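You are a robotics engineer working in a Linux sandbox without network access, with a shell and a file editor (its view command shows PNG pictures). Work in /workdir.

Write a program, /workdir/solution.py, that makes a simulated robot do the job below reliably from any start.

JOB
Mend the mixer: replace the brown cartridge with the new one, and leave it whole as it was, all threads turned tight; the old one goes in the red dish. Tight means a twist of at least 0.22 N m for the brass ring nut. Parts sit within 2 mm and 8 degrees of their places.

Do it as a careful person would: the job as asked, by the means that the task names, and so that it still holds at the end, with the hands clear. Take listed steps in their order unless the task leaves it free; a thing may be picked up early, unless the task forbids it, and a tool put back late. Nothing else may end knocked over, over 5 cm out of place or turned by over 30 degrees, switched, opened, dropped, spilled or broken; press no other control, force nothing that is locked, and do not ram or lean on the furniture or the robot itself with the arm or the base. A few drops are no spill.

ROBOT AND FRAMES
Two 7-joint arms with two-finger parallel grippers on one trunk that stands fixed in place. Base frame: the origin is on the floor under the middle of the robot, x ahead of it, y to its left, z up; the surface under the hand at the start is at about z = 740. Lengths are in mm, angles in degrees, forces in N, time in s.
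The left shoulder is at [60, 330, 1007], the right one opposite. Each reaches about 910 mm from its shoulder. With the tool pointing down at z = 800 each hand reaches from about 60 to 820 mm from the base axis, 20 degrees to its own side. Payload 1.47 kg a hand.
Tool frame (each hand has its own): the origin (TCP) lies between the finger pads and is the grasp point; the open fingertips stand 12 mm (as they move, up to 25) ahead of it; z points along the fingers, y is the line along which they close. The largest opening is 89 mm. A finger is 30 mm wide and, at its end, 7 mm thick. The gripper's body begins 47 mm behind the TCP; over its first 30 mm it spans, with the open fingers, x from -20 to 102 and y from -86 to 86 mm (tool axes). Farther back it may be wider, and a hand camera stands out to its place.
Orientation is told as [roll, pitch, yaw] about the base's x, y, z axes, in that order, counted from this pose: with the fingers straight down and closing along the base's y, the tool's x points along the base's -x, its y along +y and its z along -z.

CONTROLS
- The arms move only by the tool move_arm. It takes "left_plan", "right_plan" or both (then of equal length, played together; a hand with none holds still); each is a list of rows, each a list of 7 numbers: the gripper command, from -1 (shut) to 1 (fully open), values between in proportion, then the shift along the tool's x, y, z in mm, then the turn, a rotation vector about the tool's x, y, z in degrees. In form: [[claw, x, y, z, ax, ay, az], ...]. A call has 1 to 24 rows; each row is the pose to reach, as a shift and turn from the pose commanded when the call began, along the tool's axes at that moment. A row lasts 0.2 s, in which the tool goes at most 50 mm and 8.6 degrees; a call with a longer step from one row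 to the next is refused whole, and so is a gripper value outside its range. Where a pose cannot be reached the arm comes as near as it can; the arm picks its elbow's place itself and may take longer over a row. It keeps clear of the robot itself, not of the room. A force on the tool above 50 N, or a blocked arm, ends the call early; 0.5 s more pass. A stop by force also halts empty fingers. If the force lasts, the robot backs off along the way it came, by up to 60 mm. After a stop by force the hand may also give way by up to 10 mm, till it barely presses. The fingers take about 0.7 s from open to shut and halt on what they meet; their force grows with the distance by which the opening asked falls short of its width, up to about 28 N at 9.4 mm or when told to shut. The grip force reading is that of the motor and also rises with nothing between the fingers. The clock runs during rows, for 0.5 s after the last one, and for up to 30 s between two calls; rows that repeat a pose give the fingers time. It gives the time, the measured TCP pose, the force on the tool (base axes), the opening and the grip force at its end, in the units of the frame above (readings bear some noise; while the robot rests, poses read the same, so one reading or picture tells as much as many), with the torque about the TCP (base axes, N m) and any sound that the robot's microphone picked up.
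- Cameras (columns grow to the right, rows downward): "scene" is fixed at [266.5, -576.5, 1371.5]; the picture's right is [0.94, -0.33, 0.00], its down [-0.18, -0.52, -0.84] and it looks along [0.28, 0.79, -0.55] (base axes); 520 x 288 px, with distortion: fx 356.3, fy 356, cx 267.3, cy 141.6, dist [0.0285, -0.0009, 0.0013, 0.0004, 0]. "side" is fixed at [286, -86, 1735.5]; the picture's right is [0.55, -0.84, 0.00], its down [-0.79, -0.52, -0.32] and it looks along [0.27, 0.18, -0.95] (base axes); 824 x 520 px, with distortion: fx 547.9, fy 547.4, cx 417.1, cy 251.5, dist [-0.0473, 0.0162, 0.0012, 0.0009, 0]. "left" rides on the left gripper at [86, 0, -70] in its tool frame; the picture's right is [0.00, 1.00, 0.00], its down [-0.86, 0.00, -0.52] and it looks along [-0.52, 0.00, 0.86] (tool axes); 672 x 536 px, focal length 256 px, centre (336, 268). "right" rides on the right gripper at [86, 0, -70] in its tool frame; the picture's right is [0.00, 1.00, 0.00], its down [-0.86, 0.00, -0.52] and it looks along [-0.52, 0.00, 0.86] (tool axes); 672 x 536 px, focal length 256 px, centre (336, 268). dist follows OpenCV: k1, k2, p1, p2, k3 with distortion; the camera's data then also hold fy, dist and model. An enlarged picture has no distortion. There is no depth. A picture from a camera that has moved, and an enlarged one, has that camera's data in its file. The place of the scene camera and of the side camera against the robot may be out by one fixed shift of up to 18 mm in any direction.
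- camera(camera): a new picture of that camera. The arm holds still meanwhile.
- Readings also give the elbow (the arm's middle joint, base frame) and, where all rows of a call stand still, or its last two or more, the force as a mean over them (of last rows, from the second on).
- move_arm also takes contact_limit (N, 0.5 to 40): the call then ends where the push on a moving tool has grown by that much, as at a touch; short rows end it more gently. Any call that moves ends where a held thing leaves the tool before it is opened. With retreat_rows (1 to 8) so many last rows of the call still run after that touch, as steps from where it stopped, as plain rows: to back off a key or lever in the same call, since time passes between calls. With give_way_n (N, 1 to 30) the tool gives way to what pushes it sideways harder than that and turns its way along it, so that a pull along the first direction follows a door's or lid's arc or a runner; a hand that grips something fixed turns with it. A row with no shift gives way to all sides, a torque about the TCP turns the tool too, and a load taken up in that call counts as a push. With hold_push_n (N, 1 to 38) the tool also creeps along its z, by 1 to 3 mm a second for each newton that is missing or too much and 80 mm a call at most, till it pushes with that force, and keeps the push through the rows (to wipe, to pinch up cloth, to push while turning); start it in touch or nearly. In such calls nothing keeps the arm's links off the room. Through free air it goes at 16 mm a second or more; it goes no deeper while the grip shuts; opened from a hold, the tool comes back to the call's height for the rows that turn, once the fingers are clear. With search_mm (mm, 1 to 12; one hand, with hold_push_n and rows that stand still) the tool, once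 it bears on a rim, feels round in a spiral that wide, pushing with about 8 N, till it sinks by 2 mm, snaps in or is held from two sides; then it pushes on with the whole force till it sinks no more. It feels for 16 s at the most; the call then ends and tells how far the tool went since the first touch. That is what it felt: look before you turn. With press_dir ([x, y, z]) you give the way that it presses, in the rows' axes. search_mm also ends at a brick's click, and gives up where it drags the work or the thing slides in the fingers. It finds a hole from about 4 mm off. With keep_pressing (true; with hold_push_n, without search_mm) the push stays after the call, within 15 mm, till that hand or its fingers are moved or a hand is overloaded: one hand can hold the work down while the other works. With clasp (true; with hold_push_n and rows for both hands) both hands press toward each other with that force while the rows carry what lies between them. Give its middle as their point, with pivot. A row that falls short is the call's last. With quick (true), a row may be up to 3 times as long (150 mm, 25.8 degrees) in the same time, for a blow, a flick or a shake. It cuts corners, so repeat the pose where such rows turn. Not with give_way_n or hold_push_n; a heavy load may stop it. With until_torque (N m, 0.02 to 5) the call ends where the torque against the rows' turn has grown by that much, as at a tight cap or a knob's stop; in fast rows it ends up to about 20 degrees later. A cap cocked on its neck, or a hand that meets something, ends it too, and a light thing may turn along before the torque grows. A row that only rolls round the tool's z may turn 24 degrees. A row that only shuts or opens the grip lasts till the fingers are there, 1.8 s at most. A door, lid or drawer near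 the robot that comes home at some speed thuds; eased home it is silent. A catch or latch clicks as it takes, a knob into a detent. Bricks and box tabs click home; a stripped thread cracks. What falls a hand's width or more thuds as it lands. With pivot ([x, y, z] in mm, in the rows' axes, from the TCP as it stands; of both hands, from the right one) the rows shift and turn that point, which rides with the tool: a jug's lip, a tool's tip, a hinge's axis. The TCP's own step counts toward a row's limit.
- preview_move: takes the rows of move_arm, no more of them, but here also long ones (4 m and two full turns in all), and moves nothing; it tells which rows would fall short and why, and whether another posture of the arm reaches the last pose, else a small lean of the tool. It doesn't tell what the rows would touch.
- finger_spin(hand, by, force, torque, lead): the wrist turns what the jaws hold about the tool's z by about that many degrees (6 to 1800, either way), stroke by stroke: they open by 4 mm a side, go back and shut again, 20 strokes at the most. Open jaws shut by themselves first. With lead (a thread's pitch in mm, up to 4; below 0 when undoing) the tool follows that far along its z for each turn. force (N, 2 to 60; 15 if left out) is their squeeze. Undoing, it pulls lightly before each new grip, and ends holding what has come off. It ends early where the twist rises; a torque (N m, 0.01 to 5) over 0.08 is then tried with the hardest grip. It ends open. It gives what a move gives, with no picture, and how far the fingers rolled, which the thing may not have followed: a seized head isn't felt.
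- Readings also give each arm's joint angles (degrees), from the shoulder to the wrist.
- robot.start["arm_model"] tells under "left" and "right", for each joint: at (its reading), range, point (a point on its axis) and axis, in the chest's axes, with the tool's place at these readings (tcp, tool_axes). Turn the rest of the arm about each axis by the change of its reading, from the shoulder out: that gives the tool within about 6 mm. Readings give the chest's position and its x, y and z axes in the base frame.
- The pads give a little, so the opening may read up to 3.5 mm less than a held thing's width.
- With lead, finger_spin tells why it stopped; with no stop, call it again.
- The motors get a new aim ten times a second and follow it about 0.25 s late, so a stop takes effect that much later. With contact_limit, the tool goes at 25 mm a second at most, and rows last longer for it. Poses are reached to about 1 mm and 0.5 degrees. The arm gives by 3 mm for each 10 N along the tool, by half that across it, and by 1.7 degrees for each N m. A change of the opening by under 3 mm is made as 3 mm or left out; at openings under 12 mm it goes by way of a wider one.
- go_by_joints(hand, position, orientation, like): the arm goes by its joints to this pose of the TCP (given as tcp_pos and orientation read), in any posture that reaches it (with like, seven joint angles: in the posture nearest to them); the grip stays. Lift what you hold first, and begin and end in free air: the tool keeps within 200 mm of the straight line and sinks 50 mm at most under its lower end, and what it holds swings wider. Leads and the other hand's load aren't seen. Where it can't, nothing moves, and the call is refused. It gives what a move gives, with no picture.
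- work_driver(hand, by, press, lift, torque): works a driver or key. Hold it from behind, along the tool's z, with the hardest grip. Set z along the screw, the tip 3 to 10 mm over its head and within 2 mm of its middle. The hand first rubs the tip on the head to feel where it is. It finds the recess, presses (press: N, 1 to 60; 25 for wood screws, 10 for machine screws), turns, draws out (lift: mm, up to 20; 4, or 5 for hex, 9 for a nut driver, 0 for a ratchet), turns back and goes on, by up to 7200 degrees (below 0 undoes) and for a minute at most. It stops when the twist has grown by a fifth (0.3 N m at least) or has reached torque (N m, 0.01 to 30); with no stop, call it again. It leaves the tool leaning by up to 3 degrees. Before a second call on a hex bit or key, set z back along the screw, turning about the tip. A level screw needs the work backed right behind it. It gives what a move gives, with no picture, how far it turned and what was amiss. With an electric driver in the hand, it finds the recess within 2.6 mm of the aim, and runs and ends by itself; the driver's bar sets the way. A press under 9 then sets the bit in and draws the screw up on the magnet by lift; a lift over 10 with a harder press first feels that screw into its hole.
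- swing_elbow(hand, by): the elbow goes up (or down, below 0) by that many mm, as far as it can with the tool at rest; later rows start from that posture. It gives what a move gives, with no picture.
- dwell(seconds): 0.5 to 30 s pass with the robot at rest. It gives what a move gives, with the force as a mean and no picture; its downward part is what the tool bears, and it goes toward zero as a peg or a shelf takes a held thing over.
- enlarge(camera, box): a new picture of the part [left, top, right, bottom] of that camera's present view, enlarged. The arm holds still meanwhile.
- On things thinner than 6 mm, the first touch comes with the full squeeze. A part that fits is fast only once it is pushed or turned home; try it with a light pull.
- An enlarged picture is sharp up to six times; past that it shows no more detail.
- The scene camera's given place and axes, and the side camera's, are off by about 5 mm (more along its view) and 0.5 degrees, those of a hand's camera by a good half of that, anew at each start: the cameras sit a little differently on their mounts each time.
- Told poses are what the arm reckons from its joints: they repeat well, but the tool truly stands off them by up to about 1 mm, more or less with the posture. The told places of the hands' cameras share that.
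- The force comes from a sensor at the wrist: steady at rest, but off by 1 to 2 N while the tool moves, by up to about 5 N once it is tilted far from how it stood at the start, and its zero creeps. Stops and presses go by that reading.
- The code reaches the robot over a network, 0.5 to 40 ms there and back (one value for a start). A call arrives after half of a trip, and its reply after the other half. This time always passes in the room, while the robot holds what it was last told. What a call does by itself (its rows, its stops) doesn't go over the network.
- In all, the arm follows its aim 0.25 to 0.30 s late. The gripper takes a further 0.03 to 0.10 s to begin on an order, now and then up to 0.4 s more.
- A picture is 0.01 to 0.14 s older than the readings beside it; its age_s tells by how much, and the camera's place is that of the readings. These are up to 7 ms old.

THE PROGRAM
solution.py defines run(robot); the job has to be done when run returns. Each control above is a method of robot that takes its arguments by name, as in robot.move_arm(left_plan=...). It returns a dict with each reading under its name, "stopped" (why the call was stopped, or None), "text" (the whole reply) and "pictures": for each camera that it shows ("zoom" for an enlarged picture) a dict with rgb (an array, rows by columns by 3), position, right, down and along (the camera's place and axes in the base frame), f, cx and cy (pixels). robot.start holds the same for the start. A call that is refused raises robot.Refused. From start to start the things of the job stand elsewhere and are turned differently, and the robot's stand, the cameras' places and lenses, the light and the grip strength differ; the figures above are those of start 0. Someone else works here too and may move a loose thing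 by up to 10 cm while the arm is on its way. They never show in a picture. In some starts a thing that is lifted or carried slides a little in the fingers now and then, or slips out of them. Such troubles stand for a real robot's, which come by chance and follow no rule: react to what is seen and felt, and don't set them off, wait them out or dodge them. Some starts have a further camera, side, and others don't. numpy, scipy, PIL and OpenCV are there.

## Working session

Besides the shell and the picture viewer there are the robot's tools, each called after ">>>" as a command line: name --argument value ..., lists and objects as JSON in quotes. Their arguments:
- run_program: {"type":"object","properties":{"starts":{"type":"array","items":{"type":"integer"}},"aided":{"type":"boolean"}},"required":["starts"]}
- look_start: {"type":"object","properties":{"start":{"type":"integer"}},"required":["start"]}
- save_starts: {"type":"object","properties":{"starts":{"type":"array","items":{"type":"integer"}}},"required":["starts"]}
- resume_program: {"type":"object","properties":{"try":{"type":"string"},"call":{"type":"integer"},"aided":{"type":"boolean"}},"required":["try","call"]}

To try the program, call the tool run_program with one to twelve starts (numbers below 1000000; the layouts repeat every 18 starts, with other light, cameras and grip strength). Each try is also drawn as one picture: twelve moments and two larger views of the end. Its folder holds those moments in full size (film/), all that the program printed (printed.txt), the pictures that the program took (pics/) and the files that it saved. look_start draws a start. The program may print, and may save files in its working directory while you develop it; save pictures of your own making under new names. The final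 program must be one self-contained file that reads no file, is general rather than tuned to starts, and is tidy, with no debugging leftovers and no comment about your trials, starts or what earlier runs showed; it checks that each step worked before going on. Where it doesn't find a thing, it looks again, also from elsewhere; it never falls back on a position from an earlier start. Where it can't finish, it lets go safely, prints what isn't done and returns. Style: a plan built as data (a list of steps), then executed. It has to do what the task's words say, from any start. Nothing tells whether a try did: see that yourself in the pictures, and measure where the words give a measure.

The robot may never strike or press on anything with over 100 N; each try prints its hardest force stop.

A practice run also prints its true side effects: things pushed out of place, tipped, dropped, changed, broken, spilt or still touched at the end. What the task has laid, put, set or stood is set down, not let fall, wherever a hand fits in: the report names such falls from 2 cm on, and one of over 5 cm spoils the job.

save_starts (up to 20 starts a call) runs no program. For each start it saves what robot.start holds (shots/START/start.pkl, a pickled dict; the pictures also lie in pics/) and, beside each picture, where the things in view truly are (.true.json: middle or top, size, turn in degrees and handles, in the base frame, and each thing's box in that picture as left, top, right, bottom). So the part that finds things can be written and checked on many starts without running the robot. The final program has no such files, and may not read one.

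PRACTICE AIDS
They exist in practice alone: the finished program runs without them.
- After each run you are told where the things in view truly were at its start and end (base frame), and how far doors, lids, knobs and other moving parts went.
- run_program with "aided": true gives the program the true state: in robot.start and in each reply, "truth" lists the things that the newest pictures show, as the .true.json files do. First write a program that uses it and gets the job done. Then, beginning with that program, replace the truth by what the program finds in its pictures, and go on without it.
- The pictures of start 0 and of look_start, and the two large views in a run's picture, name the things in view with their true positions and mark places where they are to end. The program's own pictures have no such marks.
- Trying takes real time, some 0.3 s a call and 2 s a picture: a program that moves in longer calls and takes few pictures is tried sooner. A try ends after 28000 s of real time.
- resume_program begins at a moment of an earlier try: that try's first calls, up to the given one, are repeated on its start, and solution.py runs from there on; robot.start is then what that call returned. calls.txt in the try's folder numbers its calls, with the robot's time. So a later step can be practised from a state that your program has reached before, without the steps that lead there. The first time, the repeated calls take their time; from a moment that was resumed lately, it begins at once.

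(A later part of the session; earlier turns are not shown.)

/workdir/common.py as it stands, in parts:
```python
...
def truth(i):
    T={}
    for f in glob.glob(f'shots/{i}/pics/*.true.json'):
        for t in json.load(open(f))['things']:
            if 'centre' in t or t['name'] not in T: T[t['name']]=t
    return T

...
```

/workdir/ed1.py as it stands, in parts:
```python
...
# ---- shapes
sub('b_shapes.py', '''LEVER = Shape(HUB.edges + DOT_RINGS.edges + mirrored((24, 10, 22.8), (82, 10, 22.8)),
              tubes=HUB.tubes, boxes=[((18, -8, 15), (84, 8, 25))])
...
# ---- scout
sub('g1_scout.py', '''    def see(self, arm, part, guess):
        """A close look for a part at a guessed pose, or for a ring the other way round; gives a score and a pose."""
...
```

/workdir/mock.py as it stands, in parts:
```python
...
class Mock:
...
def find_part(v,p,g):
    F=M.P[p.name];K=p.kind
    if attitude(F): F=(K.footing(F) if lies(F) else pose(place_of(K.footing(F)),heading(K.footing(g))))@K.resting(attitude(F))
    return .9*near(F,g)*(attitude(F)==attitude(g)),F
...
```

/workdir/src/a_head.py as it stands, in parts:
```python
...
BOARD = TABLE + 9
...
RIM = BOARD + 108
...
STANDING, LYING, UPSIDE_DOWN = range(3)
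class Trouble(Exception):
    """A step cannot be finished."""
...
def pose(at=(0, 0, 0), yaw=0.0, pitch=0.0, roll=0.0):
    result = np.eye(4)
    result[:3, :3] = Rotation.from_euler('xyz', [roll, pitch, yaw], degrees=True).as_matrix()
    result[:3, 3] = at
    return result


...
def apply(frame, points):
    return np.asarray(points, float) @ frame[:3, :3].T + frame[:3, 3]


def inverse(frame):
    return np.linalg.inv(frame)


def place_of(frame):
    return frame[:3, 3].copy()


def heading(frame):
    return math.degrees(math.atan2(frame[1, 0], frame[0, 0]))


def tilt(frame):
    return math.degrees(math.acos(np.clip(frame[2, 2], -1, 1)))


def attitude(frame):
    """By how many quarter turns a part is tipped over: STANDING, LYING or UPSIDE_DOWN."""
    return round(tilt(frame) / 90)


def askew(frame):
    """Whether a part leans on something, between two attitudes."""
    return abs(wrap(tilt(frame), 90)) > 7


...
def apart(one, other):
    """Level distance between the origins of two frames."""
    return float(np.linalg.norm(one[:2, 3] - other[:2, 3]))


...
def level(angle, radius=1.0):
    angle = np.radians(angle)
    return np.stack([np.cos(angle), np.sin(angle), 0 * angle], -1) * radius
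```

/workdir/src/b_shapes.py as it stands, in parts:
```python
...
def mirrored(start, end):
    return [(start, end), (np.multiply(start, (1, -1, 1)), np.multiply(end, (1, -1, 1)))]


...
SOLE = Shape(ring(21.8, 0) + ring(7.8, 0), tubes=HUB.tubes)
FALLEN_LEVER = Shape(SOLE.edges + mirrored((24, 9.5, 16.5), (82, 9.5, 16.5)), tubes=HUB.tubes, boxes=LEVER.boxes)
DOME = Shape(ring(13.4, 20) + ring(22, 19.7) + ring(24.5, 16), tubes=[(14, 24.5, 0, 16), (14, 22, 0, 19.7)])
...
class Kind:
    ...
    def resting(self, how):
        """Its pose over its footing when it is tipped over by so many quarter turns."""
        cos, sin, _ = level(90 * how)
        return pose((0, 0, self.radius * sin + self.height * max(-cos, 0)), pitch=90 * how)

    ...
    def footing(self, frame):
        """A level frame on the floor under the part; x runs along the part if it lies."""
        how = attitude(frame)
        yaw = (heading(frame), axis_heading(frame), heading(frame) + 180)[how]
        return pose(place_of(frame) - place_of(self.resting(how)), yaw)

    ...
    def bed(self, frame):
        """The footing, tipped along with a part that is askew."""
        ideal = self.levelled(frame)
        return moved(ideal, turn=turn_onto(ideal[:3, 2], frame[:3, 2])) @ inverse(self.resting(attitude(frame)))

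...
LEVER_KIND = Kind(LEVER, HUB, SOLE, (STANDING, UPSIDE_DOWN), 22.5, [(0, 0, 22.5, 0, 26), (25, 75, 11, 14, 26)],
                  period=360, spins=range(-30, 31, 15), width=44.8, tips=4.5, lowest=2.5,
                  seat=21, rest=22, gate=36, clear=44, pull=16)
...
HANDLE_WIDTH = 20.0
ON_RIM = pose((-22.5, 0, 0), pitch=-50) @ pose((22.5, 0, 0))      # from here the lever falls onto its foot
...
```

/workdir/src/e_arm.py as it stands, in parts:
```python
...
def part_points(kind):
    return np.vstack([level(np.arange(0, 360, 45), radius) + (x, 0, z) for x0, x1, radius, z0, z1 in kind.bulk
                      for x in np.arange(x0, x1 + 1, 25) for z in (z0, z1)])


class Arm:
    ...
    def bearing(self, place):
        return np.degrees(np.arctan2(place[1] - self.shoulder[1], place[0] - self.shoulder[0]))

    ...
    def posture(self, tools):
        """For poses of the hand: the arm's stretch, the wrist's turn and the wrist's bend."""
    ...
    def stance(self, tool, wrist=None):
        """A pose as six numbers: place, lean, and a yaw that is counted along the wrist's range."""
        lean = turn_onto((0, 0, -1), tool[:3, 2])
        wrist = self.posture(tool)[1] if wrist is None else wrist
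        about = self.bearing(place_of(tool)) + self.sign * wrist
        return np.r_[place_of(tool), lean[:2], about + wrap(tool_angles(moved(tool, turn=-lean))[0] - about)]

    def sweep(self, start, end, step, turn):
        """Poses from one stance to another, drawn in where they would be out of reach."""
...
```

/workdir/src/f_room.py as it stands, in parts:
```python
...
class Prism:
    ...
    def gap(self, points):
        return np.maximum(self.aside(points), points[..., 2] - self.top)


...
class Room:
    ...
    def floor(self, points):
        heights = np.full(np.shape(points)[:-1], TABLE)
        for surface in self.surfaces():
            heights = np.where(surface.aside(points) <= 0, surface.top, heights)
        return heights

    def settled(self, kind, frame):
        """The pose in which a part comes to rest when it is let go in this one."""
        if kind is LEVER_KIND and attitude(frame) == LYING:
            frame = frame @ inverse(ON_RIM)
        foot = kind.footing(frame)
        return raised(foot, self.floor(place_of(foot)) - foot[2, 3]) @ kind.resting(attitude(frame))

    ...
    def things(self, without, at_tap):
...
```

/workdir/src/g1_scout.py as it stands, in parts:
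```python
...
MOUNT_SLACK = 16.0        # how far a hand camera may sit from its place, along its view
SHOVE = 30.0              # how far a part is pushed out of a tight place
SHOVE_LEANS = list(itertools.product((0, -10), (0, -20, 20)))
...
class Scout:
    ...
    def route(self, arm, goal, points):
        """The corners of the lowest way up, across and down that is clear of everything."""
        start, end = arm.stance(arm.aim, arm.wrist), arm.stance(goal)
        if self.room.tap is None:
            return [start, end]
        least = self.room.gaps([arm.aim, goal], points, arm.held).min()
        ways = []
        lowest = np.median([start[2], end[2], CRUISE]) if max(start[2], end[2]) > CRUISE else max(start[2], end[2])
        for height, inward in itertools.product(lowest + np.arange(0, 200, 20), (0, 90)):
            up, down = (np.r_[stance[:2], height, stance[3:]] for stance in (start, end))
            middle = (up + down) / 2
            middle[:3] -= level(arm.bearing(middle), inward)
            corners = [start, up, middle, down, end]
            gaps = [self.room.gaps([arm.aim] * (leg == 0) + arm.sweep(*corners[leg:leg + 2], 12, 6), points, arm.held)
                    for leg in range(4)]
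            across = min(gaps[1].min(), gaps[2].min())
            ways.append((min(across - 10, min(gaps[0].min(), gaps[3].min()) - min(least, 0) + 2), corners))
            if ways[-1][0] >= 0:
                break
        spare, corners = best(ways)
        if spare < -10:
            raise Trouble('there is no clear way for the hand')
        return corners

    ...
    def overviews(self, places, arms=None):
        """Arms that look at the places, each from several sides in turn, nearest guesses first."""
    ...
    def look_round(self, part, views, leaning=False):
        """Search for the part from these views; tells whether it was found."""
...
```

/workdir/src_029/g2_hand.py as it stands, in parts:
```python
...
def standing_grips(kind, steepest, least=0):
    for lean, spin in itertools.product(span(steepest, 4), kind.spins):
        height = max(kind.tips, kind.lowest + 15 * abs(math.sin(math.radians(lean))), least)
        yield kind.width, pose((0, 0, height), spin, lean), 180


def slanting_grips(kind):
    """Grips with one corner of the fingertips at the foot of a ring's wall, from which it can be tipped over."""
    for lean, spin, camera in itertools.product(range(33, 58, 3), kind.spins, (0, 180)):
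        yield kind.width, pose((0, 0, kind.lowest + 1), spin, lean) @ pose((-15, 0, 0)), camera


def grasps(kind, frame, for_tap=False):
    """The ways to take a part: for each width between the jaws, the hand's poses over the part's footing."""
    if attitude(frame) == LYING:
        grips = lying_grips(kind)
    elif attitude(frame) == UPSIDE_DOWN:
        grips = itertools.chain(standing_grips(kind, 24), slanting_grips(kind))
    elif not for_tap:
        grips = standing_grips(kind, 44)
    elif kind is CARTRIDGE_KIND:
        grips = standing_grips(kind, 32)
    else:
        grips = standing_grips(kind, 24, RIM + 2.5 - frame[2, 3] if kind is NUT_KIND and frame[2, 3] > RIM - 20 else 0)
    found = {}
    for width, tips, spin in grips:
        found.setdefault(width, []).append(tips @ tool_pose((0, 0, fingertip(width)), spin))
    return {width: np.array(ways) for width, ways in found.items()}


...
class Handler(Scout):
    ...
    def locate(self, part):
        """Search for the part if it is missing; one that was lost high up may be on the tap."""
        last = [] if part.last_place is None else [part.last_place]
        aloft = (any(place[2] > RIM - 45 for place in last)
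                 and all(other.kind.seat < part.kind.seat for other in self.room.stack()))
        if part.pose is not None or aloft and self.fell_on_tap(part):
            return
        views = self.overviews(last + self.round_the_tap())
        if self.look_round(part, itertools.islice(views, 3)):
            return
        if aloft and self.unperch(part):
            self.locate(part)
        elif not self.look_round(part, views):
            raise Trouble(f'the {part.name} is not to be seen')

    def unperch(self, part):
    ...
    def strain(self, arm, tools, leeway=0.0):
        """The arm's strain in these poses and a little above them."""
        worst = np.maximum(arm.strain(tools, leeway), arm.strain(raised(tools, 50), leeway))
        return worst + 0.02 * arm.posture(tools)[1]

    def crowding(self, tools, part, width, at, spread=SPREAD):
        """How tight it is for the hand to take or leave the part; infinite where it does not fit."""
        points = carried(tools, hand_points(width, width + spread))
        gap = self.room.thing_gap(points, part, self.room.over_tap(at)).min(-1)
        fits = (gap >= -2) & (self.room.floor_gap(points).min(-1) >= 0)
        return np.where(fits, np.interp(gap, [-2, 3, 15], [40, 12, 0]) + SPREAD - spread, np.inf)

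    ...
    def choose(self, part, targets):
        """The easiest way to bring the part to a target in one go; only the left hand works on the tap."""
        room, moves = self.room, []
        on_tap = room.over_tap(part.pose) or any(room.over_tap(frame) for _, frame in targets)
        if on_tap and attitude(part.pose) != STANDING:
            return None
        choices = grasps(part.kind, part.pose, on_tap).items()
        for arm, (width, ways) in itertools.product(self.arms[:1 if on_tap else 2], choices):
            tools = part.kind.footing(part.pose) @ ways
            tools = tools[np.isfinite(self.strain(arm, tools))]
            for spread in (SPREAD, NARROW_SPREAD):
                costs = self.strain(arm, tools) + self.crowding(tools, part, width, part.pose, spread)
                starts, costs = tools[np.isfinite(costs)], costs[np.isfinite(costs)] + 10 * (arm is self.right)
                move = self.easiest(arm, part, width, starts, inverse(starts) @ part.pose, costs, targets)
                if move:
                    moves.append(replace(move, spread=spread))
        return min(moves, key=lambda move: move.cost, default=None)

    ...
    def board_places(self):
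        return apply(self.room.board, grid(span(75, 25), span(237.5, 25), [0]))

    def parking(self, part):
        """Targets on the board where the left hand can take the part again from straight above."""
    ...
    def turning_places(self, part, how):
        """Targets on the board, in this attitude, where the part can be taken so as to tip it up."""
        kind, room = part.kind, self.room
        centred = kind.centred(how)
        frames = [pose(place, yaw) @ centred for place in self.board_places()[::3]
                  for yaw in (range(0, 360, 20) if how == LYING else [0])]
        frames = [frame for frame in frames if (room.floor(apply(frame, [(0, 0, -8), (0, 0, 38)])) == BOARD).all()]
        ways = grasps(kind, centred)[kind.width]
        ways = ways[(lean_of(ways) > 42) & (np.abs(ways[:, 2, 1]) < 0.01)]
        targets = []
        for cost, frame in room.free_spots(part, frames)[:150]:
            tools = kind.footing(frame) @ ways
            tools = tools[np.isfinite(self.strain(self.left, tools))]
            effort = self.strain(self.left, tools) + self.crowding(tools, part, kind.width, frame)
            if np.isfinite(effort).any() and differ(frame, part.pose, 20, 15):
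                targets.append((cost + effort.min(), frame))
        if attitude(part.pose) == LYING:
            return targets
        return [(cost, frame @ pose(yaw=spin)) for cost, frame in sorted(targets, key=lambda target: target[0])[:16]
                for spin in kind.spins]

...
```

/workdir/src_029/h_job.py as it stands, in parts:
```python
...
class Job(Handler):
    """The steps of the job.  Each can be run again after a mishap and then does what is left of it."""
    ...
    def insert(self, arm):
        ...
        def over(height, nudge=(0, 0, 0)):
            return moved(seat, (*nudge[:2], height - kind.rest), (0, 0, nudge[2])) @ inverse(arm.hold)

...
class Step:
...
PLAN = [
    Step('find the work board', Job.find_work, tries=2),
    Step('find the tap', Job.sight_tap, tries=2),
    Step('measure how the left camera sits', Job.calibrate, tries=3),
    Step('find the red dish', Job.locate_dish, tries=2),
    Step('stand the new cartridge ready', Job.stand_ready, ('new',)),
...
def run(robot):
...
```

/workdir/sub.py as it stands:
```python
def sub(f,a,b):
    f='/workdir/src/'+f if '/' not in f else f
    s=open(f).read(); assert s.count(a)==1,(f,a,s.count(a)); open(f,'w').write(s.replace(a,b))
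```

View /workdir/v/a.png

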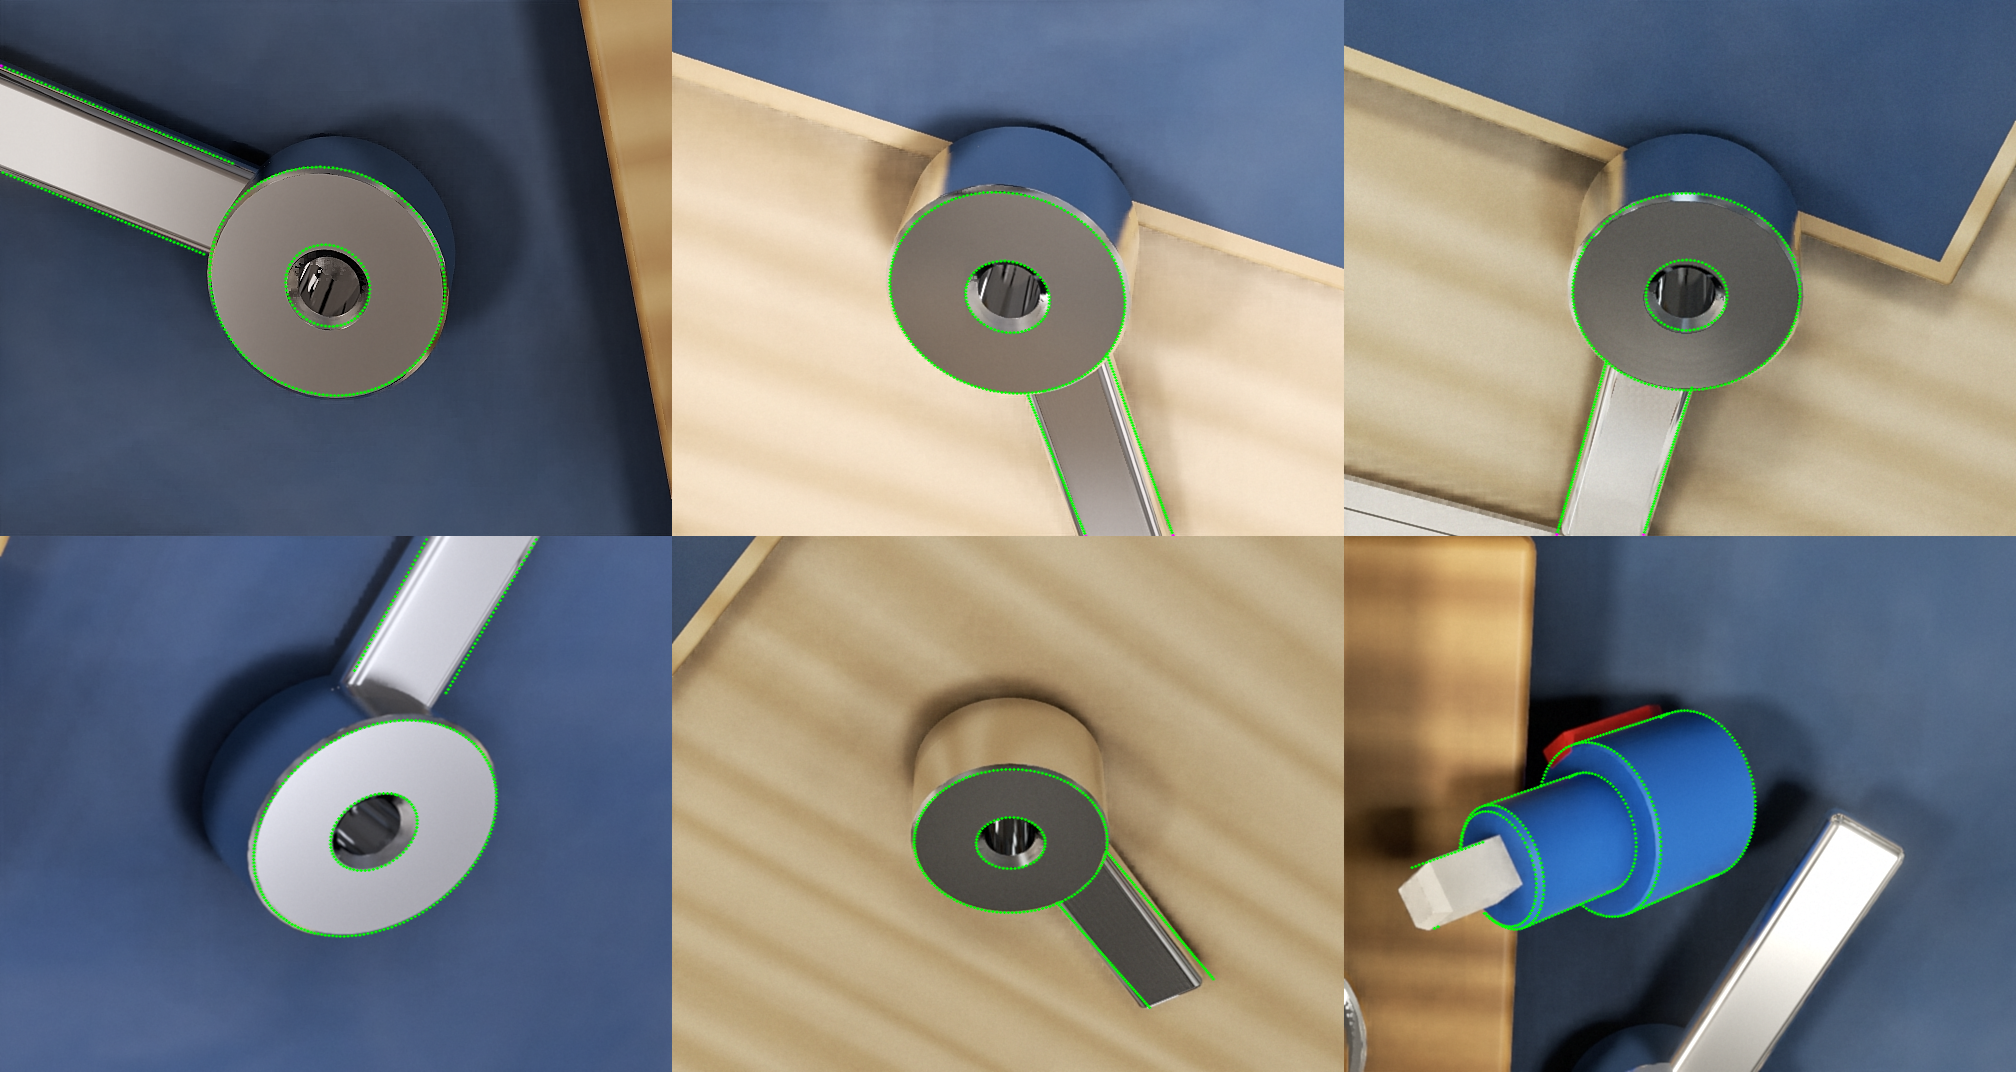

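```bash
cd /workdir; cat > ed2.py <<'E'
from sub import sub
sub('b_shapes.py','mirrored((24, 9.5, 16.5), (82, 9.5, 16.5))','mirrored((24, 9.7, 20), (82, 9.7, 20))')
sub('g2_hand.py','''def grasps(kind, frame, for_tap=False):''','''def handle_grips(kind):
    """Grips along the handle of a lever that is upside down; a roll of the hand then turns it over."""
    for lean, along in itertools.product(range(66, 76, 3), (42, 52)):
        yield HANDLE_WIDTH, pose((-along, 0, kind.lowest + 1), 180, lean) @ pose((-15, 0, 0)), 0


def grasps(kind, frame, for_tap=False):''')
sub('g2_hand.py','''        grips = itertools.chain(standing_grips(kind, 24), slanting_grips(kind))
''','''        grips = itertools.chain(standing_grips(kind, 24), slanting_grips(kind),
                                handle_grips(kind) if kind is LEVER_KIND else ())
''')
sub('g2_hand.py','''            self.locate(part)
        elif not self.look_round(part, views):
            raise Trouble(f'the {part.name} is not to be seen')
''','''            return self.locate(part)
        near = itertools.islice(self.overviews(last), 4)
        if not self.look_round(part, near, leaning=True) and not self.look_round(part, views):
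            raise Trouble(f'the {part.name} is not to be seen')
''')
sub('g2_hand.py','''        if on_tap and attitude(part.pose) != STANDING:''','''        if on_tap and (attitude(part.pose) != STANDING or askew(part.pose)):''')
sub('g2_hand.py','''            tools = part.kind.footing(part.pose) @ ways
            tools = tools[np.isfinite(self.strain(arm, tools))]
            for spread''','''            tools = part.kind.bed(part.pose) @ ways
            tools = tools[np.isfinite(self.strain(arm, tools))]
            for spread''')
sub('g2_hand.py','''        kind, room = part.kind, self.room
        centred = kind.centred(how)
        frames = [pose(place, yaw) @ centred for place in self.board_places()[::3]
                  for yaw in (range(0, 360, 20) if how == LYING else [0])]
        frames = [frame for frame in frames if (room.floor(apply(frame, [(0, 0, -8), (0, 0, 38)])) == BOARD).all()]
        ways = grasps(kind, centred)[kind.width]
''','''        kind, room = part.kind, self.room
        if kind is LEVER_KIND and how == LYING:
            return [(cost, frame @ ON_RIM) for cost, frame in self.parking(part)]
        centred, pointed = kind.centred(how), how == LYING or kind is LEVER_KIND
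        frames = [pose(place, yaw) @ centred for place in self.board_places()[::3]
                  for yaw in (range(0, 360, 20) if pointed else [0])]
        frames = [frame for frame in frames if (room.floor(apply(frame, [(0, 0, -8), (0, 0, 38)])) == BOARD).all()]
        width, ways = min(grasps(kind, centred).items())
''')
sub('g2_hand.py','''self.crowding(tools, part, kind.width, frame)''','''self.crowding(tools, part, width, frame)''')
sub('g2_hand.py','''        if attitude(part.pose) == LYING:
            return targets
''','''        if attitude(part.pose) == LYING or kind is LEVER_KIND:
            return targets
''')
E
python ed2.py; cat mock.py; cat fuzz2.py | head -60
```

```text
import os,sys,time
exec(open("lib.py").read())
G=globals()
class Refused(Exception): pass
class Mock:
    Refused=Refused
    def __init__(s,st,new=None,dish=None):
        s.start=dict(common.start(st));T=common.truth(st);ax=T['chrome dome cover']['centre']
        s.tap=pose((ax[0],ax[1],RIM),180);s.board=s.tap@pose((22,0,BOARD-RIM))
        s.dish=pose((ax[0]-52,ax[1]-212,BOARD),0) if dish is None else dish
        R=Room();s.P={p.name:raised(s.tap,p.kind.seat) for p in R.parts.values()};s.K={p.name:p.kind for p in R.parts.values()}
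        t=T['new cartridge'];c=np.array(t['centre'],float)
        if t['tilt']>45:
            a={4:0,8:5,17:-19}[st];s.P['new cartridge']=pose(c-level(a,38),a,90)@pose(yaw=100);s.P['new cartridge'][2,3]=TABLE+17.5
        else: s.P['new cartridge']=truth_frame(t)
        if new is not None: s.P['new cartridge']=new
        s.room=R;R.tap,R.board,R.dish=s.tap,s.board,s.dish
        s.arm={k:Arm(s,k) for k in('left','right')};s.cmd={k:a.tool for k,a in s.arm.items()};s.w={k:89. for k in s.arm};s.held={k:None for k in s.arm}
        s.wr={k:a.wrist for k,a in s.arm.items()};s.t=0;s.turned=0;s.notes=[];s.picks=0;s.push=0
    def rep(s,stopped=None,heard=None):
        r={'stopped':stopped,'t':s.t}
        if heard: r['heard']=heard
        for k in s.arm:
            r[k+'_tcp_pos']=place_of(s.cmd[k]).tolist();r[k+'_orientation']=tool_angles(s.cmd[k])[::-1].tolist();r[k+'_width']=s.w[k]
            r[k+'_ft_force']=[0,0,0];r[k+'_ft_torque']=[0,0,max(0,-s.turned)*.03*(s.held[k] is not None and 'nut' in s.held[k][0])];r[k+'_joint angles']=[0]*6+[s.wr[k]-176]
        return r
    def move_arm(s,left_plan=None,right_plan=None,contact_limit=None,until_torque=None):
        k='left' if left_plan else 'right';rows=left_plan or right_plan;assert len(rows)<=24
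        base=prev=s.cmd[k];s.t+=.5
        for r in rows:
            ch=moved(np.eye(4),r[1:4],r[4:]);g=base@ch;tb=turn_between(prev,g);a=np.linalg.norm(tb)
            if np.linalg.norm(place_of(g)-place_of(prev))>50 or a>(24 if abs(tb@g[:3,2])>a*.999 else 8.6): raise Refused(f'step {place_of(g)-place_of(prev)} {a}')
            s.t+=.2;st,w,b=s.arm[k].posture(g)
            if st>648 or b<30: s.notes.append(f'reach {k} {place_of(g)} {st:.0f} {b:.0f}')
            s.wr[k]+=wrap(w-s.wr[k])
            if not -2<s.wr[k]<358: s.notes.append(f'wrist {k} {s.wr[k]:.0f}')
            want=(r[0]+1)/2*89
            if s.held[k] and want>s.w[k]: s.held[k]=None
            if not s.held[k]:
                s.w[k]=want
                for n,F in s.P.items():
                    K=s.K[n]
                    if want<1 and np.linalg.norm(apply(F,(0,0,K.height*.42 if attitude(F) else K.tips))-apply(g,(0,0,24.5)))<(30 if attitude(F) else 19 if F[2,3]<790 else 9): s.held[k]=(n,inverse(g)@F);s.w[k]=2*K.radius if lies(F) and apply(inverse(F)@g,(0,0,24.5))[2]<30 else K.width;s.picks+='nut' not in n;break
            if s.held[k]:
                n,h=s.held[k];F=g@h;K=s.K[n];on=apart(F,s.tap)<4
                if 'nut' in n and on and F[2,3]<RIM+1.5:
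                    s.turned=min(1080,s.turned+wrap(heading(g)-heading(prev)))
                    if s.turned<1080 and g[2,3]>prev[2,3]+2: return s.rep()
                    if until_torque and s.turned<-4: s.cmd[k]=g;s.P[n]=F;return s.rep('torque as much as was asked')
                fl=RIM+K.rest if on else s.room.floor(place_of(F))+K.resting(attitude(F))[2,3]
                if contact_limit and F[2,3]<fl and g[2,3]<prev[2,3]:
                    s.cmd[k]=raised(g,fl-F[2,3]);s.P[n]=s.cmd[k]@h;return s.rep('as much as was asked')
                s.P[n]=F
            elif want<29 and g[2,3]<prev[2,3] and not contact_limit: return s.rep(heard='snap')
            s.cmd[k]=prev=g
        return s.rep()
    def go_by_joints(s,hand,position,orientation,like):
        s.cmd[hand]=tool_pose(position,*orientation[::-1]);s.wr[hand]=30;return s.rep()
    def camera(s,camera): return {'pictures':{camera:s.start['pictures'][camera]}}
    def enlarge(s,camera,box): return {'pictures':{'zoom':s.start['pictures'][camera]}}
M=None
def near(F,g,d=12,a=20): return np.linalg.norm(place_of(F)-place_of(g))<d
def find_board(v): return .9,M.board
def find_dish(v,b): return .9,M.dish
def find_flat(v,*a): return .9,M.tap
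def find_seated(v,sh,g,*a,**k): return .9,g
def find_on_tap(v,p,tap): return (.9,tap) if p is None else (.9*near(M.P[p.name],p.pose),M.P[p.name])
def find_part(v,p,g):
    F=M.P[p.name];K=p.kind
    if attitude(F): F=(K.footing(F) if lies(F) else pose(place_of(K.footing(F)),heading(K.footing(g))))@K.resting(attitude(F))
    return .9*near(F,g)*(attitude(F)==attitude(g)),F
def find_in_hand(v,k,e): return .9,e
def candidates(v,p,how,around,room): return [M.P[p.name]] if np.abs(place_of(M.P[p.name])-around)[:2].max()<210 else []
View.refine=lambda s,sh,f,*a,**k:f
exec(open('devlog.py').read())
SHOVED=[]
_shove=Job.shove
def shove(job,part):
    _,way=best(job.shoves(part));_shove(job,part)
    if part.pose is None and way:
        d=place_of(way[1][1]-way[1][0])*26/30;M.P[part.name]=moved(M.P[part.name],d);M.notes.insert(0,('shove',way[0].side,np.round(d[:2]).tolist()))
Job.shove=shove
def go(st,**k):
    global M
    M=Mock(st,**k);t0=time.time();os.chdir('/tmp')
    try: run(M)
    finally: os.chdir('/workdir')
    print(st,'t %.0f'%M.t,'cpu %.0f'%(time.time()-t0),'picks',M.picks,M.notes[:3],flush=True)
if __name__=='__main__':
    for st in map(int,sys.argv[1:]): go(st)
# rings tumbled to random places before they are fitted
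exec(open('mock.py').read().split("if __name__")[0])
import io,contextlib
def tumble(job,part):
    R=job.room;K=part.kind;rng=RNG;last=place_of(part.pose);part.pose=None
    for _ in range(500):
        how=int(rng.integers(1,3));xy=place_of(R.tap)+level(rng.uniform(0,360),rng.uniform(50,170))
        f=pose(xy*(1,1,0),rng.uniform(0,360))@K.resting(how)
        fl=R.floor(apply(f,part_points(K)))
        if np.ptp(fl)>0: continue
        f[2,3]+=fl[0];P=apply(f,part_points(K))
        if min(t.gap(P).min() for t in R.things(part,False))>1: break
    M.P[part.name]=f;part.last_place=place_of(R.tap)+(0,50,0)
    INFO.append((part.name,how,np.round(place_of(f)-place_of(R.tap))[:2].tolist(),round(axis_heading(f)) if how==1 else '',fl[0]))
PLAN.insert(7,Step('tumble',tumble,('dome',)))
def trial(seed):
    global M,RNG,INFO
    RNG=rng=np.random.default_rng(seed);st=int(rng.choice([0,1,2,3,5,6,7,9,10,11,12,13,14,15,16]));T=common.truth(st);INFO=[]
    PLAN[7].parts=(['dome','nut'][seed%2],)
    d=T.get('red dish');dish=pose((*(d.get('centre') or d['top'])[:2],BOARD),d['yaw']+90)
    M=Mock(st,dish=dish);os.makedirs(f'/tmp/fz{seed}',exist_ok=True);os.chdir(f'/tmp/fz{seed}');o=io.StringIO();t0=time.time()
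    try:
        with contextlib.redirect_stdout(o): run(M)
    finally: os.chdir('/workdir')
    L=o.getvalue().strip().split('\n')
    print(seed,'st',st,np.round(M.tap[:2,3]),*INFO,'t %.0f cpu %.0f picks %d'%(M.t,time.time()-t0,M.picks),M.notes[:3],'OK' if L[-1].startswith('The mixer') else 'FAIL',set(L[:-1]) or '',flush=True)
for seed in eval(sys.argv[1]): trial(seed)
```

```bash
cd /workdir; python - <<'E'
s=open('mock.py').read()
a=s.index("                for n,F in s.P.items():"); b=s.index("            if s.held[k]:\n                n,h=")
s=s[:a]+"""                if want<1 and s.intent:
                    n,w=s.intent;s.held[k]=(n,inverse(g)@s.P[n]);s.w[k]=w;s.picks+='nut' not in n;s.intent=None
"""+s[b:]
s=s.replace("            if s.held[k] and want>s.w[k]: s.held[k]=None\n","""            if s.held[k] and want>s.w[k]:
                n=s.held[k][0];s.held[k]=None
                if apart(s.P[n],s.tap)>4: s.P[n]=s.room.settled(s.K[n],s.P[n])
""")
s=s.replace("s.picks=0;s.push=0","s.picks=0;s.push=0;s.intent=None")
s=s.replace("K.resting(attitude(F))[2,3]\n","K.resting(tilt(F)/90)[2,3]\n")
a=s.index("def find_part"); b=s.index("def find_in_hand")
s=s[:a]+"""def find_part(v,p,g):
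    F=M.P[p.name];K=p.kind
    if attitude(F) and not askew(F) and K is not LEVER_KIND: F=(K.footing(F) if attitude(F)==1 else pose(place_of(K.footing(F)),heading(K.footing(g))))@K.resting(attitude(F))
    return .9*near(F,g)*(attitude(F)==attitude(g)),F
_th=Job.take_hold
def take_hold(job,arm,part,width): M.intent=(part.name,width);return _th(job,arm,part,width)
Job.take_hold=take_hold
"""+s[b:]
s=s.replace("<210 else []","<210 and askew(how[0])==askew(M.P[p.name]) else []")
open('mock.py','w').write(s)
E
cat > fuzz4.py <<'E'
# lever upside down, or cartridge leaning on the block
exec(open('mock.py').read().split("if __name__")[0])
import io,contextlib
def tumble(job,part):
    R=job.room;K=part.kind;rng=RNG;part.pose=None
    for _ in range(2000):
        if K is LEVER_KIND:
            xy=place_of(R.tap)+level(rng.uniform(0,360),rng.uniform(70,220));f=pose(xy*(1,1,0),rng.uniform(0,360))@K.resting(2)
            fl=R.floor(apply(f,part_points(K)))
            if np.ptp(fl)>0: continue
            f[2,3]+=fl[0];P=apply(f,part_points(K))
            if min(t.gap(P).min() for t in R.things(part,False))>1 and P[:,0].max()<R.tap[0,3]+150: break
        else:
            side=rng.choice([-1,1]);f=R.tap@pose((rng.uniform(-50,90),side*106,BOARD-RIM),-side*90+rng.uniform(-15,15))@K.resting(rng.uniform(.4,.62))
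            P=apply(f,part_points(K))
            if min(t.gap(P).min() for t in R.things(part,False)[2:])>1: break
    M.P[part.name]=f;part.last_place=place_of(f)+(20,30,0)
    INFO.append((part.name,np.round(place_of(f)-place_of(R.tap)).tolist(),round(heading(f)),round(tilt(f))))
PLAN.insert(9,Step('tumble',tumble,('dome',)))
def trial(seed,key):
    global M,RNG,INFO
    RNG=rng=np.random.default_rng(seed);st=int(rng.choice([0,1,2,3,5,6,7,9,10,11,12,13,14,15,16]));T=common.truth(st);INFO=[]
    PLAN[9].parts=(key,)
    d=T.get('red dish');dish=pose((*(d.get('centre') or d['top'])[:2],BOARD),d['yaw']+90)
    M=Mock(st,dish=dish);os.makedirs(f'/tmp/fz{seed}',exist_ok=True);os.chdir(f'/tmp/fz{seed}');o=io.StringIO();t0=time.time()
    try:
        with contextlib.redirect_stdout(o): run(M)
    finally: os.chdir('/workdir')
    L=o.getvalue().strip().split('\n')
    print(seed,'st',st,np.round(M.tap[:2,3]),*INFO,'t %.0f cpu %.0f picks %d'%(M.t,time.time()-t0,M.picks),M.notes[:3],'OK' if L[-1].startswith('The mixer') else 'FAIL',set(L[:-1]) or '',flush=True)
for seed in eval(sys.argv[1]): trial(seed,sys.argv[2])
E
nproc; export OMP_NUM_THREADS=1; (python mock.py 0 4 & timeout 500 python fuzz4.py "range(0,3)" lever & timeout 500 python fuzz4.py "range(3,6)" lever & timeout 500 python fuzz4.py "range(10,14)" new; wait) 2>&1 | cut -c1-330
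```

```text
2
The mixer is mended and the old cartridge is in the dish.
0 t 414 cpu 14 picks 6 []
10 st 13 [627.  90.] ('new cartridge', [21.0, -106.0, -97.0], 100, 39) t 493 cpu 22 picks 8 [] OK 
3 st 14 [627.  90.] ('lever', [-154.0, -94.0, -91.0], 164, 180) t 538 cpu 26 picks 9 [] OK 
The mixer is mended and the old cartridge is in the dish.
4 t 503 cpu 22 picks 8 []
11 st 2 [577.  90.] ('new cartridge', [-20.0, 106.0, -98.0], -87, 37) t 453 cpu 14 picks 7 [] OK 
4 st 12 [627. -10.] ('lever', [-216.0, -15.0, -91.0], -151, 180) t 552 cpu 17 picks 9 ['reach left [398.99  50.16 857.81] 274 28', 'reach left [405.41  64.02 857.81] 260 21', 'reach left [411.83  77.88 857.81] 248 14'] OK 
0 st 14 [627.  90.] ('lever', [-19.0, -150.0, -82.0], 157, 180) t 593 cpu 44 picks 11 [('shove', 'left', [-13.0, 23.0])] OK 
12 st 11 [627.  40.] ('new cartridge', [-83.0, 106.0, -97.0], -99, 40) t 498 cpu 13 picks 8 [] OK 
1 st 9 [627.  90.] ('lever', [-51.0, 124.0, -82.0], 118, 180) t 490 cpu 12 picks 8 [] OK 
13 st 15 [677. 140.] ('new cartridge', [-70.0, -106.0, -96.0], 99, 41) t 480 cpu 11 picks 8 [] OK 
5 st 12 [627. -10.] ('lever', [52.0, -138.0, -82.0], -77, 180) t 586 cpu 17 picks 10 ['reach left [528.18 137.79 854.73] 347 28', 'reach left [535.62 140.36 854.73] 352 27', 'reach left [543.06 142.93 854.73] 359 27'] OK 
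2 st 14 [627.  90.] ('lever', [-81.0, -103.0, -82.0], 6, 180) t 532 cpu 10 picks 9 [] OK 
```

```bash
cd /workdir; for s in 4 5 1 2; do echo == $s; awk '/snap the lever on/{f=1} f' /tmp/fz$s/trace.txt | grep "pick(\|travel\|release" | cut -c1-175 | sed 's/-> None at.*//' | head -16; done
```

```text
== 4
 291  478.8     travel(left, T[431.1, 4.6, 959.0, -11.3, 0.0, 0.0], 89.00) 
 294  481.3     travel(left, T[627.0, -10.0, 940.0, -6.0, 0.0, 0.0], 89.00) 
 296  481.3   pick(lever, Move(154 left hold P[72.7, -0.0, 1.4, -180.0, 75.0] -> P[655.0, 132.0, 766.2, -90.0, 50.0]))
 298  491.7     travel(left, P[347.6, -60.7, 800.1, 29.1, 105.0], 42.00) 
 306  503.8     travel(left, T[655.0, 177.6, 857.8, -90.0, -55.0, -0.0]) 
 309  508.0     release(left, P[655.0, 140.0, 749.0, 90.0, 0.0])
 312  509.8   pick(lever, Move(33 left hold P[0.0, -0.0, 28.2, -0.0, 180.0] -> P[627.0, -10.0, 879.0, -180.0, 0.0]))
 313  512.9     travel(left, T[655.0, 140.0, 812.7, -90.0, 0.0, 0.0], 66.80) 
 321  528.8     travel(left, T[627.0, -10.0, 937.2, 0.0, -0.0, 0.0]) 
 326  532.5     release(left, P[627.0, -10.0, 879.0, -180.0, 0.0])
 329  536.4     travel(left, T[627.0, -10.0, 940.0, -6.0, 0.0, 0.0], 89.00) 
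 338  543.3     travel(left, T[627.0, -10.0, 940.0, -6.0, 0.0, 0.0], 89.00) 
 341  545.8   travel(left, T[539.3, -183.7, 951.6, -16.0, -13.8, -8.2], 89.00) 
 345  551.8   travel(left, T[330.0, 330.1, 1096.9, 30.0, 0.0, 0.0], 89.00) 
 346  552.5   travel(right, T[330.0, -329.9, 1096.9, -30.0, 0.0, 0.0], 89.00) 
== 5
 291  478.4     travel(left, T[656.5, -87.6, 951.6, -4.0, -13.8, -8.2], 89.00) 
 294  480.5     travel(left, T[627.0, -10.0, 940.0, -6.0, 0.0, 0.0], 89.00) 
 296  480.5   pick(lever, Move(114 right hold P[-0.0, -0.0, -2.2, 165.0, 0.0] -> P[530.0, 165.0, 775.0, -140.0, 180.0]))
 297  485.8     travel(left, T[330.0, 330.1, 1096.9, 30.0, 0.0, 0.0]) 
 299  491.8     travel(right, T[679.4, -147.6, 812.7, -62.1, 0.0, 0.0], 66.80) 
 306  502.0     travel(right, T[530.0, 165.0, 812.2, -125.0, 0.0, 0.0]) 
 309  506.2     release(right, P[530.0, 165.0, 775.0, -140.0, 180.0])
 312  508.0   pick(lever, Move(163 left hold P[70.3, 0.0, -0.6, -180.0, 69.0] -> P[627.9, 132.2, 766.2, -105.0, 50.0]))
 314  514.8     travel(right, T[330.0, -329.9, 1096.9, -30.0, 0.0, 0.0]) 
 317  526.1     travel(left, T[476.1, 119.8, 811.1, -140.0, 69.0, 0.0], 42.00) 
 325  537.8     travel(left, T[639.7, 176.4, 854.7, -105.0, -61.0, -0.0]) 
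 328  542.0     release(left, P[630.0, 140.0, 749.0, 75.0, 0.0])
 331  543.8   pick(lever, Move(32 left hold P[0.0, -0.0, 28.2, -0.0, 180.0] -> P[627.0, -10.0, 879.0, -180.0, 0.0]))
 332  547.3     travel(left, T[630.0, 140.0, 812.7, -105.0, 0.0, 0.0], 66.80) 
 340  562.8     travel(left, T[627.0, -10.0, 937.2, 0.0, 0.0, 0.0]) 
 345  566.5     release(left, P[627.0, -10.0, 879.0, -180.0, 0.0])
== 1
 261  417.9     travel(left, T[596.4, 243.6, 959.0, 20.9, 0.0, 0.0], 89.00) 
 264  420.4     travel(left, T[627.0, 90.0, 940.0, 2.1, 0.0, 0.0], 89.00) 
 266  420.4   pick(lever, Move(171 left hold P[70.3, -0.0, -0.6, -180.0, 69.0] -> P[582.1, 232.2, 766.2, -75.0, 50.0]))
 268  428.0     travel(left, T[543.4, 275.7, 811.1, 118.0, 69.0, 0.0], 42.00) 
 276  440.5     travel(left, T[570.3, 276.4, 854.7, -75.0, -61.0, -0.0]) 
 279  444.7     release(left, P[580.0, 240.0, 749.0, 105.0, 0.0])
 282  446.5   pick(lever, Move(37 left hold P[-0.0, -0.0, 28.2, 15.0, 180.0] -> P[627.0, 90.0, 879.0, -180.0, 0.0]))
 283  450.4     travel(left, T[580.0, 240.0, 812.7, -60.0, 0.0, 0.0], 66.80) 
 292  467.2     travel(left, T[627.0, 90.0, 937.2, 15.0, -0.0, 0.0]) 
 297  470.9     release(left, P[627.0, 90.0, 879.0, -180.0, 0.0])
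 300  474.8     travel(left, T[627.0, 90.0, 940.0, 2.1, 0.0, 0.0], 89.00) 
 309  481.7     travel(left, T[627.0, 90.0, 940.0, 2.1, 0.0, 0.0], 89.00) 
 312  484.2   travel(left, T[555.1, -104.6, 957.2, -11.0, -6.9, -4.0], 89.00) 
 315  489.3   travel(left, T[330.1, 329.9, 1096.9, 30.0, 0.0, 0.0], 89.00) 
 316  490.0   travel(right, T[330.1, -330.1, 1096.9, -30.0, 0.0, 0.0], 89.00) 
== 2
 275  447.3     travel(left, T[566.4, 16.8, 959.0, -1.7, 0.0, 0.0], 89.00) 
 278  449.4     travel(left, T[627.0, 90.0, 940.0, 2.1, 0.0, 0.0], 89.00) 
 280  449.4   pick(lever, Move(148 left hold P[-1.4, 0.8, -2.2, 150.0, 4.0] -> P[630.0, 265.0, 775.0, 80.0, 180.0]))
 281  452.5     travel(left, T[545.0, -14.2, 812.7, 36.0, -4.0, 0.0], 53.80) 
 288  463.1     travel(left, T[630.6, 263.4, 812.2, 110.0, -4.0, 0.0]) 
 291  467.3     release(left, P[630.0, 265.0, 775.0, 80.0, 180.0])
 294  469.1   pick(lever, Move(159 left hold P[62.7, 0.0, 1.4, -180.0, 75.0] -> P[523.0, 236.0, 766.2, -150.0, 50.0]))
 295  474.0     travel(left, P[640.9, 326.7, 809.1, -100.0, 105.0], 42.00) 
 303  486.5     travel(left, T[557.0, 255.6, 850.2, -150.0, -55.0, 0.0]) 
 306  490.7     release(left, P[530.0, 240.0, 749.0, 30.0, 0.0])
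 309  492.5   pick(lever, Move(32 left hold P[-0.0, -0.0, 28.2, 15.0, 180.0] -> P[627.0, 90.0, 879.0, -180.0, 0.0]))
 310  496.0     travel(left, T[530.0, 240.0, 812.7, -135.0, 0.0, 0.0], 66.80) 
 318  510.3     travel(left, T[627.0, 90.0, 937.2, 15.0, 0.0, 0.0]) 
 323  514.0     release(left, P[627.0, 90.0, 879.0, -180.0, 0.0])
 326  517.9     travel(left, T[627.0, 90.0, 940.0, 2.1, 0.0, 0.0], 89.00) 
 334  524.1     travel(left, T[627.0, 90.0, 940.0, 2.1, 0.0, 0.0], 89.00) 
```

```bash
cd /workdir; cat > ed3.py <<'E'
from sub import sub
sub('g1_scout.py','''        for height, inward in itertools.product(lowest + np.arange(0, 200, 20), (0, 90)):
            up, down = (np.r_[stance[:2], height, stance[3:]] for stance in (start, end))
            middle = (up + down) / 2
            middle[:3] -= level(arm.bearing(middle), inward)
            corners = [start, up, middle, down, end]
            gaps = [self.room.gaps([arm.aim] * (leg == 0) + arm.sweep(*corners[leg:leg + 2], 12, 6), points, arm.held)
                    for leg in range(4)]
            across = min(gaps[1].min(), gaps[2].min())
            ways.append((min(across - 10, min(gaps[0].min(), gaps[3].min()) - min(least, 0) + 2), corners))
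''','''        for height, (inward, lean) in itertools.product(lowest + np.arange(0, 200, 20), DETOURS):
            up, down = (np.r_[stance[:2], height, stance[3:]] for stance in (start, end))
            middle = (up + down) / 2 * (1, 1, 1, lean, lean, 1)
            middle[:3] -= level(arm.bearing(middle), inward)
            corners = [start, up, middle, down, end]
            legs = [[arm.aim] * (leg == 0) + arm.sweep(*corners[leg:leg + 2], 12, 6) for leg in range(4)]
            rising, *across, sinking = (self.room.gaps(leg, points, arm.held).min() for leg in legs)
            bend = arm.posture(np.array(legs[1] + legs[2]))[2].min()
            ways.append((min(min(across) - 10, min(rising, sinking) - min(least, 0) + 2, (bend - 34) / 2), corners))
''')
sub('g1_scout.py','''SHOVE = 30.0 ''','''DETOURS = [(0, 1), (90, 1), (0, 0)]       # half way: how far a hand is drawn in, and the share of its lean it keeps
SHOVE = 30.0 ''')
E
python ed3.py; export OMP_NUM_THREADS=1; ( timeout 560 python fuzz4.py "range(3,20)" lever & timeout 560 python fuzz4.py "range(20,37)" lever; wait) 2>&1 | cut -c1-300
```

```text
3 st 14 [627.  90.] ('lever', [-154.0, -94.0, -91.0], 164, 180) t 538 cpu 10 picks 9 [] OK 
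20 st 15 [677. 140.] ('lever', [-60.0, -165.0, -82.0], 99, 180) t 501 cpu 12 picks 9 [] OK 
4 st 12 [627. -10.] ('lever', [-216.0, -15.0, -91.0], -151, 180) t 553 cpu 12 picks 9 [] OK 
21 st 5 [527.  40.] ('lever', [56.0, 161.0, -82.0], 177, 180) t 467 cpu 11 picks 8 [] OK 
5 st 12 [627. -10.] ('lever', [52.0, -138.0, -82.0], -77, 180) t 587 cpu 14 picks 10 [] OK 
22 st 13 [627.  90.] ('lever', [-211.0, 55.0, -91.0], 127, 180) t 519 cpu 12 picks 9 [] OK 
6 st 7 [527. 190.] ('lever', [-150.0, 68.0, -91.0], -136, 180) t 501 cpu 14 picks 8 [('shove', 'left', [-26.0, 0.0])] OK 
23 st 0 [577.  90.] ('lever', [-191.0, -52.0, -91.0], 158, 180) t 496 cpu 20 picks 8 [('shove', 'left', [-26.0, -5.0])] OK 
7 st 16 [577. 140.] ('lever', [-22.0, 201.0, -82.0], 4, 180) t 472 cpu 9 picks 8 [] OK 
24 st 6 [677. 140.] ('lever', [-31.0, -128.0, -82.0], 159, 180) t 513 cpu 11 picks 9 [] OK 
25 st 9 [627.  90.] ('lever', [-155.0, -108.0, -91.0], -80, 180) t 528 cpu 10 picks 9 [] OK 
8 st 12 [627. -10.] ('lever', [117.0, -9.0, -91.0], 104, 180) t 490 cpu 20 picks 7 [] FAIL {'snap the lever on: no hand can get at the lever'}
26 st 14 [627.  90.] ('lever', [-187.0, -61.0, -91.0], -59, 180) t 546 cpu 11 picks 9 [] OK 
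9 st 7 [527. 190.] ('lever', [-42.0, 89.0, -82.0], 35, 180) t 489 cpu 15 picks 8 [('shove', 'left', [-20.0, 17.0])] OK 
27 st 0 [577.  90.] ('lever', [36.0, 108.0, -82.0], 160, 180) t 469 cpu 10 picks 8 [] OK 
10 st 13 [627.  90.] ('lever', [-75.0, 202.0, -82.0], 6, 180) t 501 cpu 11 picks 9 [] OK 
28 st 11 [627.  40.] ('lever', [28.0, 158.0, -82.0], -149, 180) t 515 cpu 13 picks 9 [] OK 
11 st 2 [577.  90.] ('lever', [-160.0, 1.0, -91.0], -170, 180) t 476 cpu 10 picks 8 [] OK 
29 st 16 [577. 140.] ('lever', [39.0, -158.0, -82.0], 174, 180) t 476 cpu 10 picks 8 [] OK 
12 st 11 [627.  40.] ('lever', [-61.0, 85.0, -82.0], 61, 180) t 491 cpu 10 picks 8 [] OK 
30 st 1 [677.  40.] ('lever', [-0.0, 167.0, -82.0], 145, 180) t 564 cpu 12 picks 10 [] OK 
31 st 10 [627. 190.] ('lever', [-184.0, -117.0, -91.0], 74, 180) t 484 cpu 11 picks 8 [] OK 
13 st 15 [677. 140.] ('lever', [118.0, -151.0, -91.0], -86, 180) t 448 cpu 20 picks 7 [] FAIL {'snap the lever on: no hand can get at the lever'}
32 st 15 [677. 140.] ('lever', [-62.0, 138.0, -82.0], 36, 180) t 497 cpu 10 picks 9 [] OK 
33 st 15 [677. 140.] ('lever', [-187.0, -86.0, -91.0], -88, 180) t 508 cpu 10 picks 9 [] OK 
14 st 2 [577.  90.] ('lever', [-29.0, -137.0, -82.0], 26, 180) t 531 cpu 21 picks 10 [('shove', 'left', [-23.0, 13.0])] OK 
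15 st 15 [677. 140.] ('lever', [-211.0, 44.0, -91.0], 95, 180) t 482 cpu 10 picks 8 [] OK 
34 st 0 [577.  90.] ('lever', [-187.0, 19.0, -91.0], 137, 180) t 507 cpu 12 picks 9 [] OK 
16 st 10 [627. 190.] ('lever', [-37.0, 210.0, -82.0], -72, 180) t 491 cpu 9 picks 8 [] OK 
35 st 1 [677.  40.] ('lever', [-203.0, 54.0, -91.0], 161, 180) t 594 cpu 12 picks 10 [] OK 
17 st 13 [627.  90.] ('lever', [-4.0, 161.0, -82.0], -150, 180) t 507 cpu 10 picks 9 [] OK 
18 st 15 [677. 140.] ('lever', [23.0, 101.0, -82.0], -161, 180) t 501 cpu 12 picks 9 [] OK 
36 st 6 [677. 140.] ('lever', [-60.0, -134.0, -82.0], 13, 180) t 576 cpu 26 picks 11 [('shove', 'left', [20.0, 17.0])] OK 
19 st 10 [627. 190.] ('lever', [-66.0, 165.0, -82.0], 101, 180) t 467 cpu 8 picks 7 [] OK 
```

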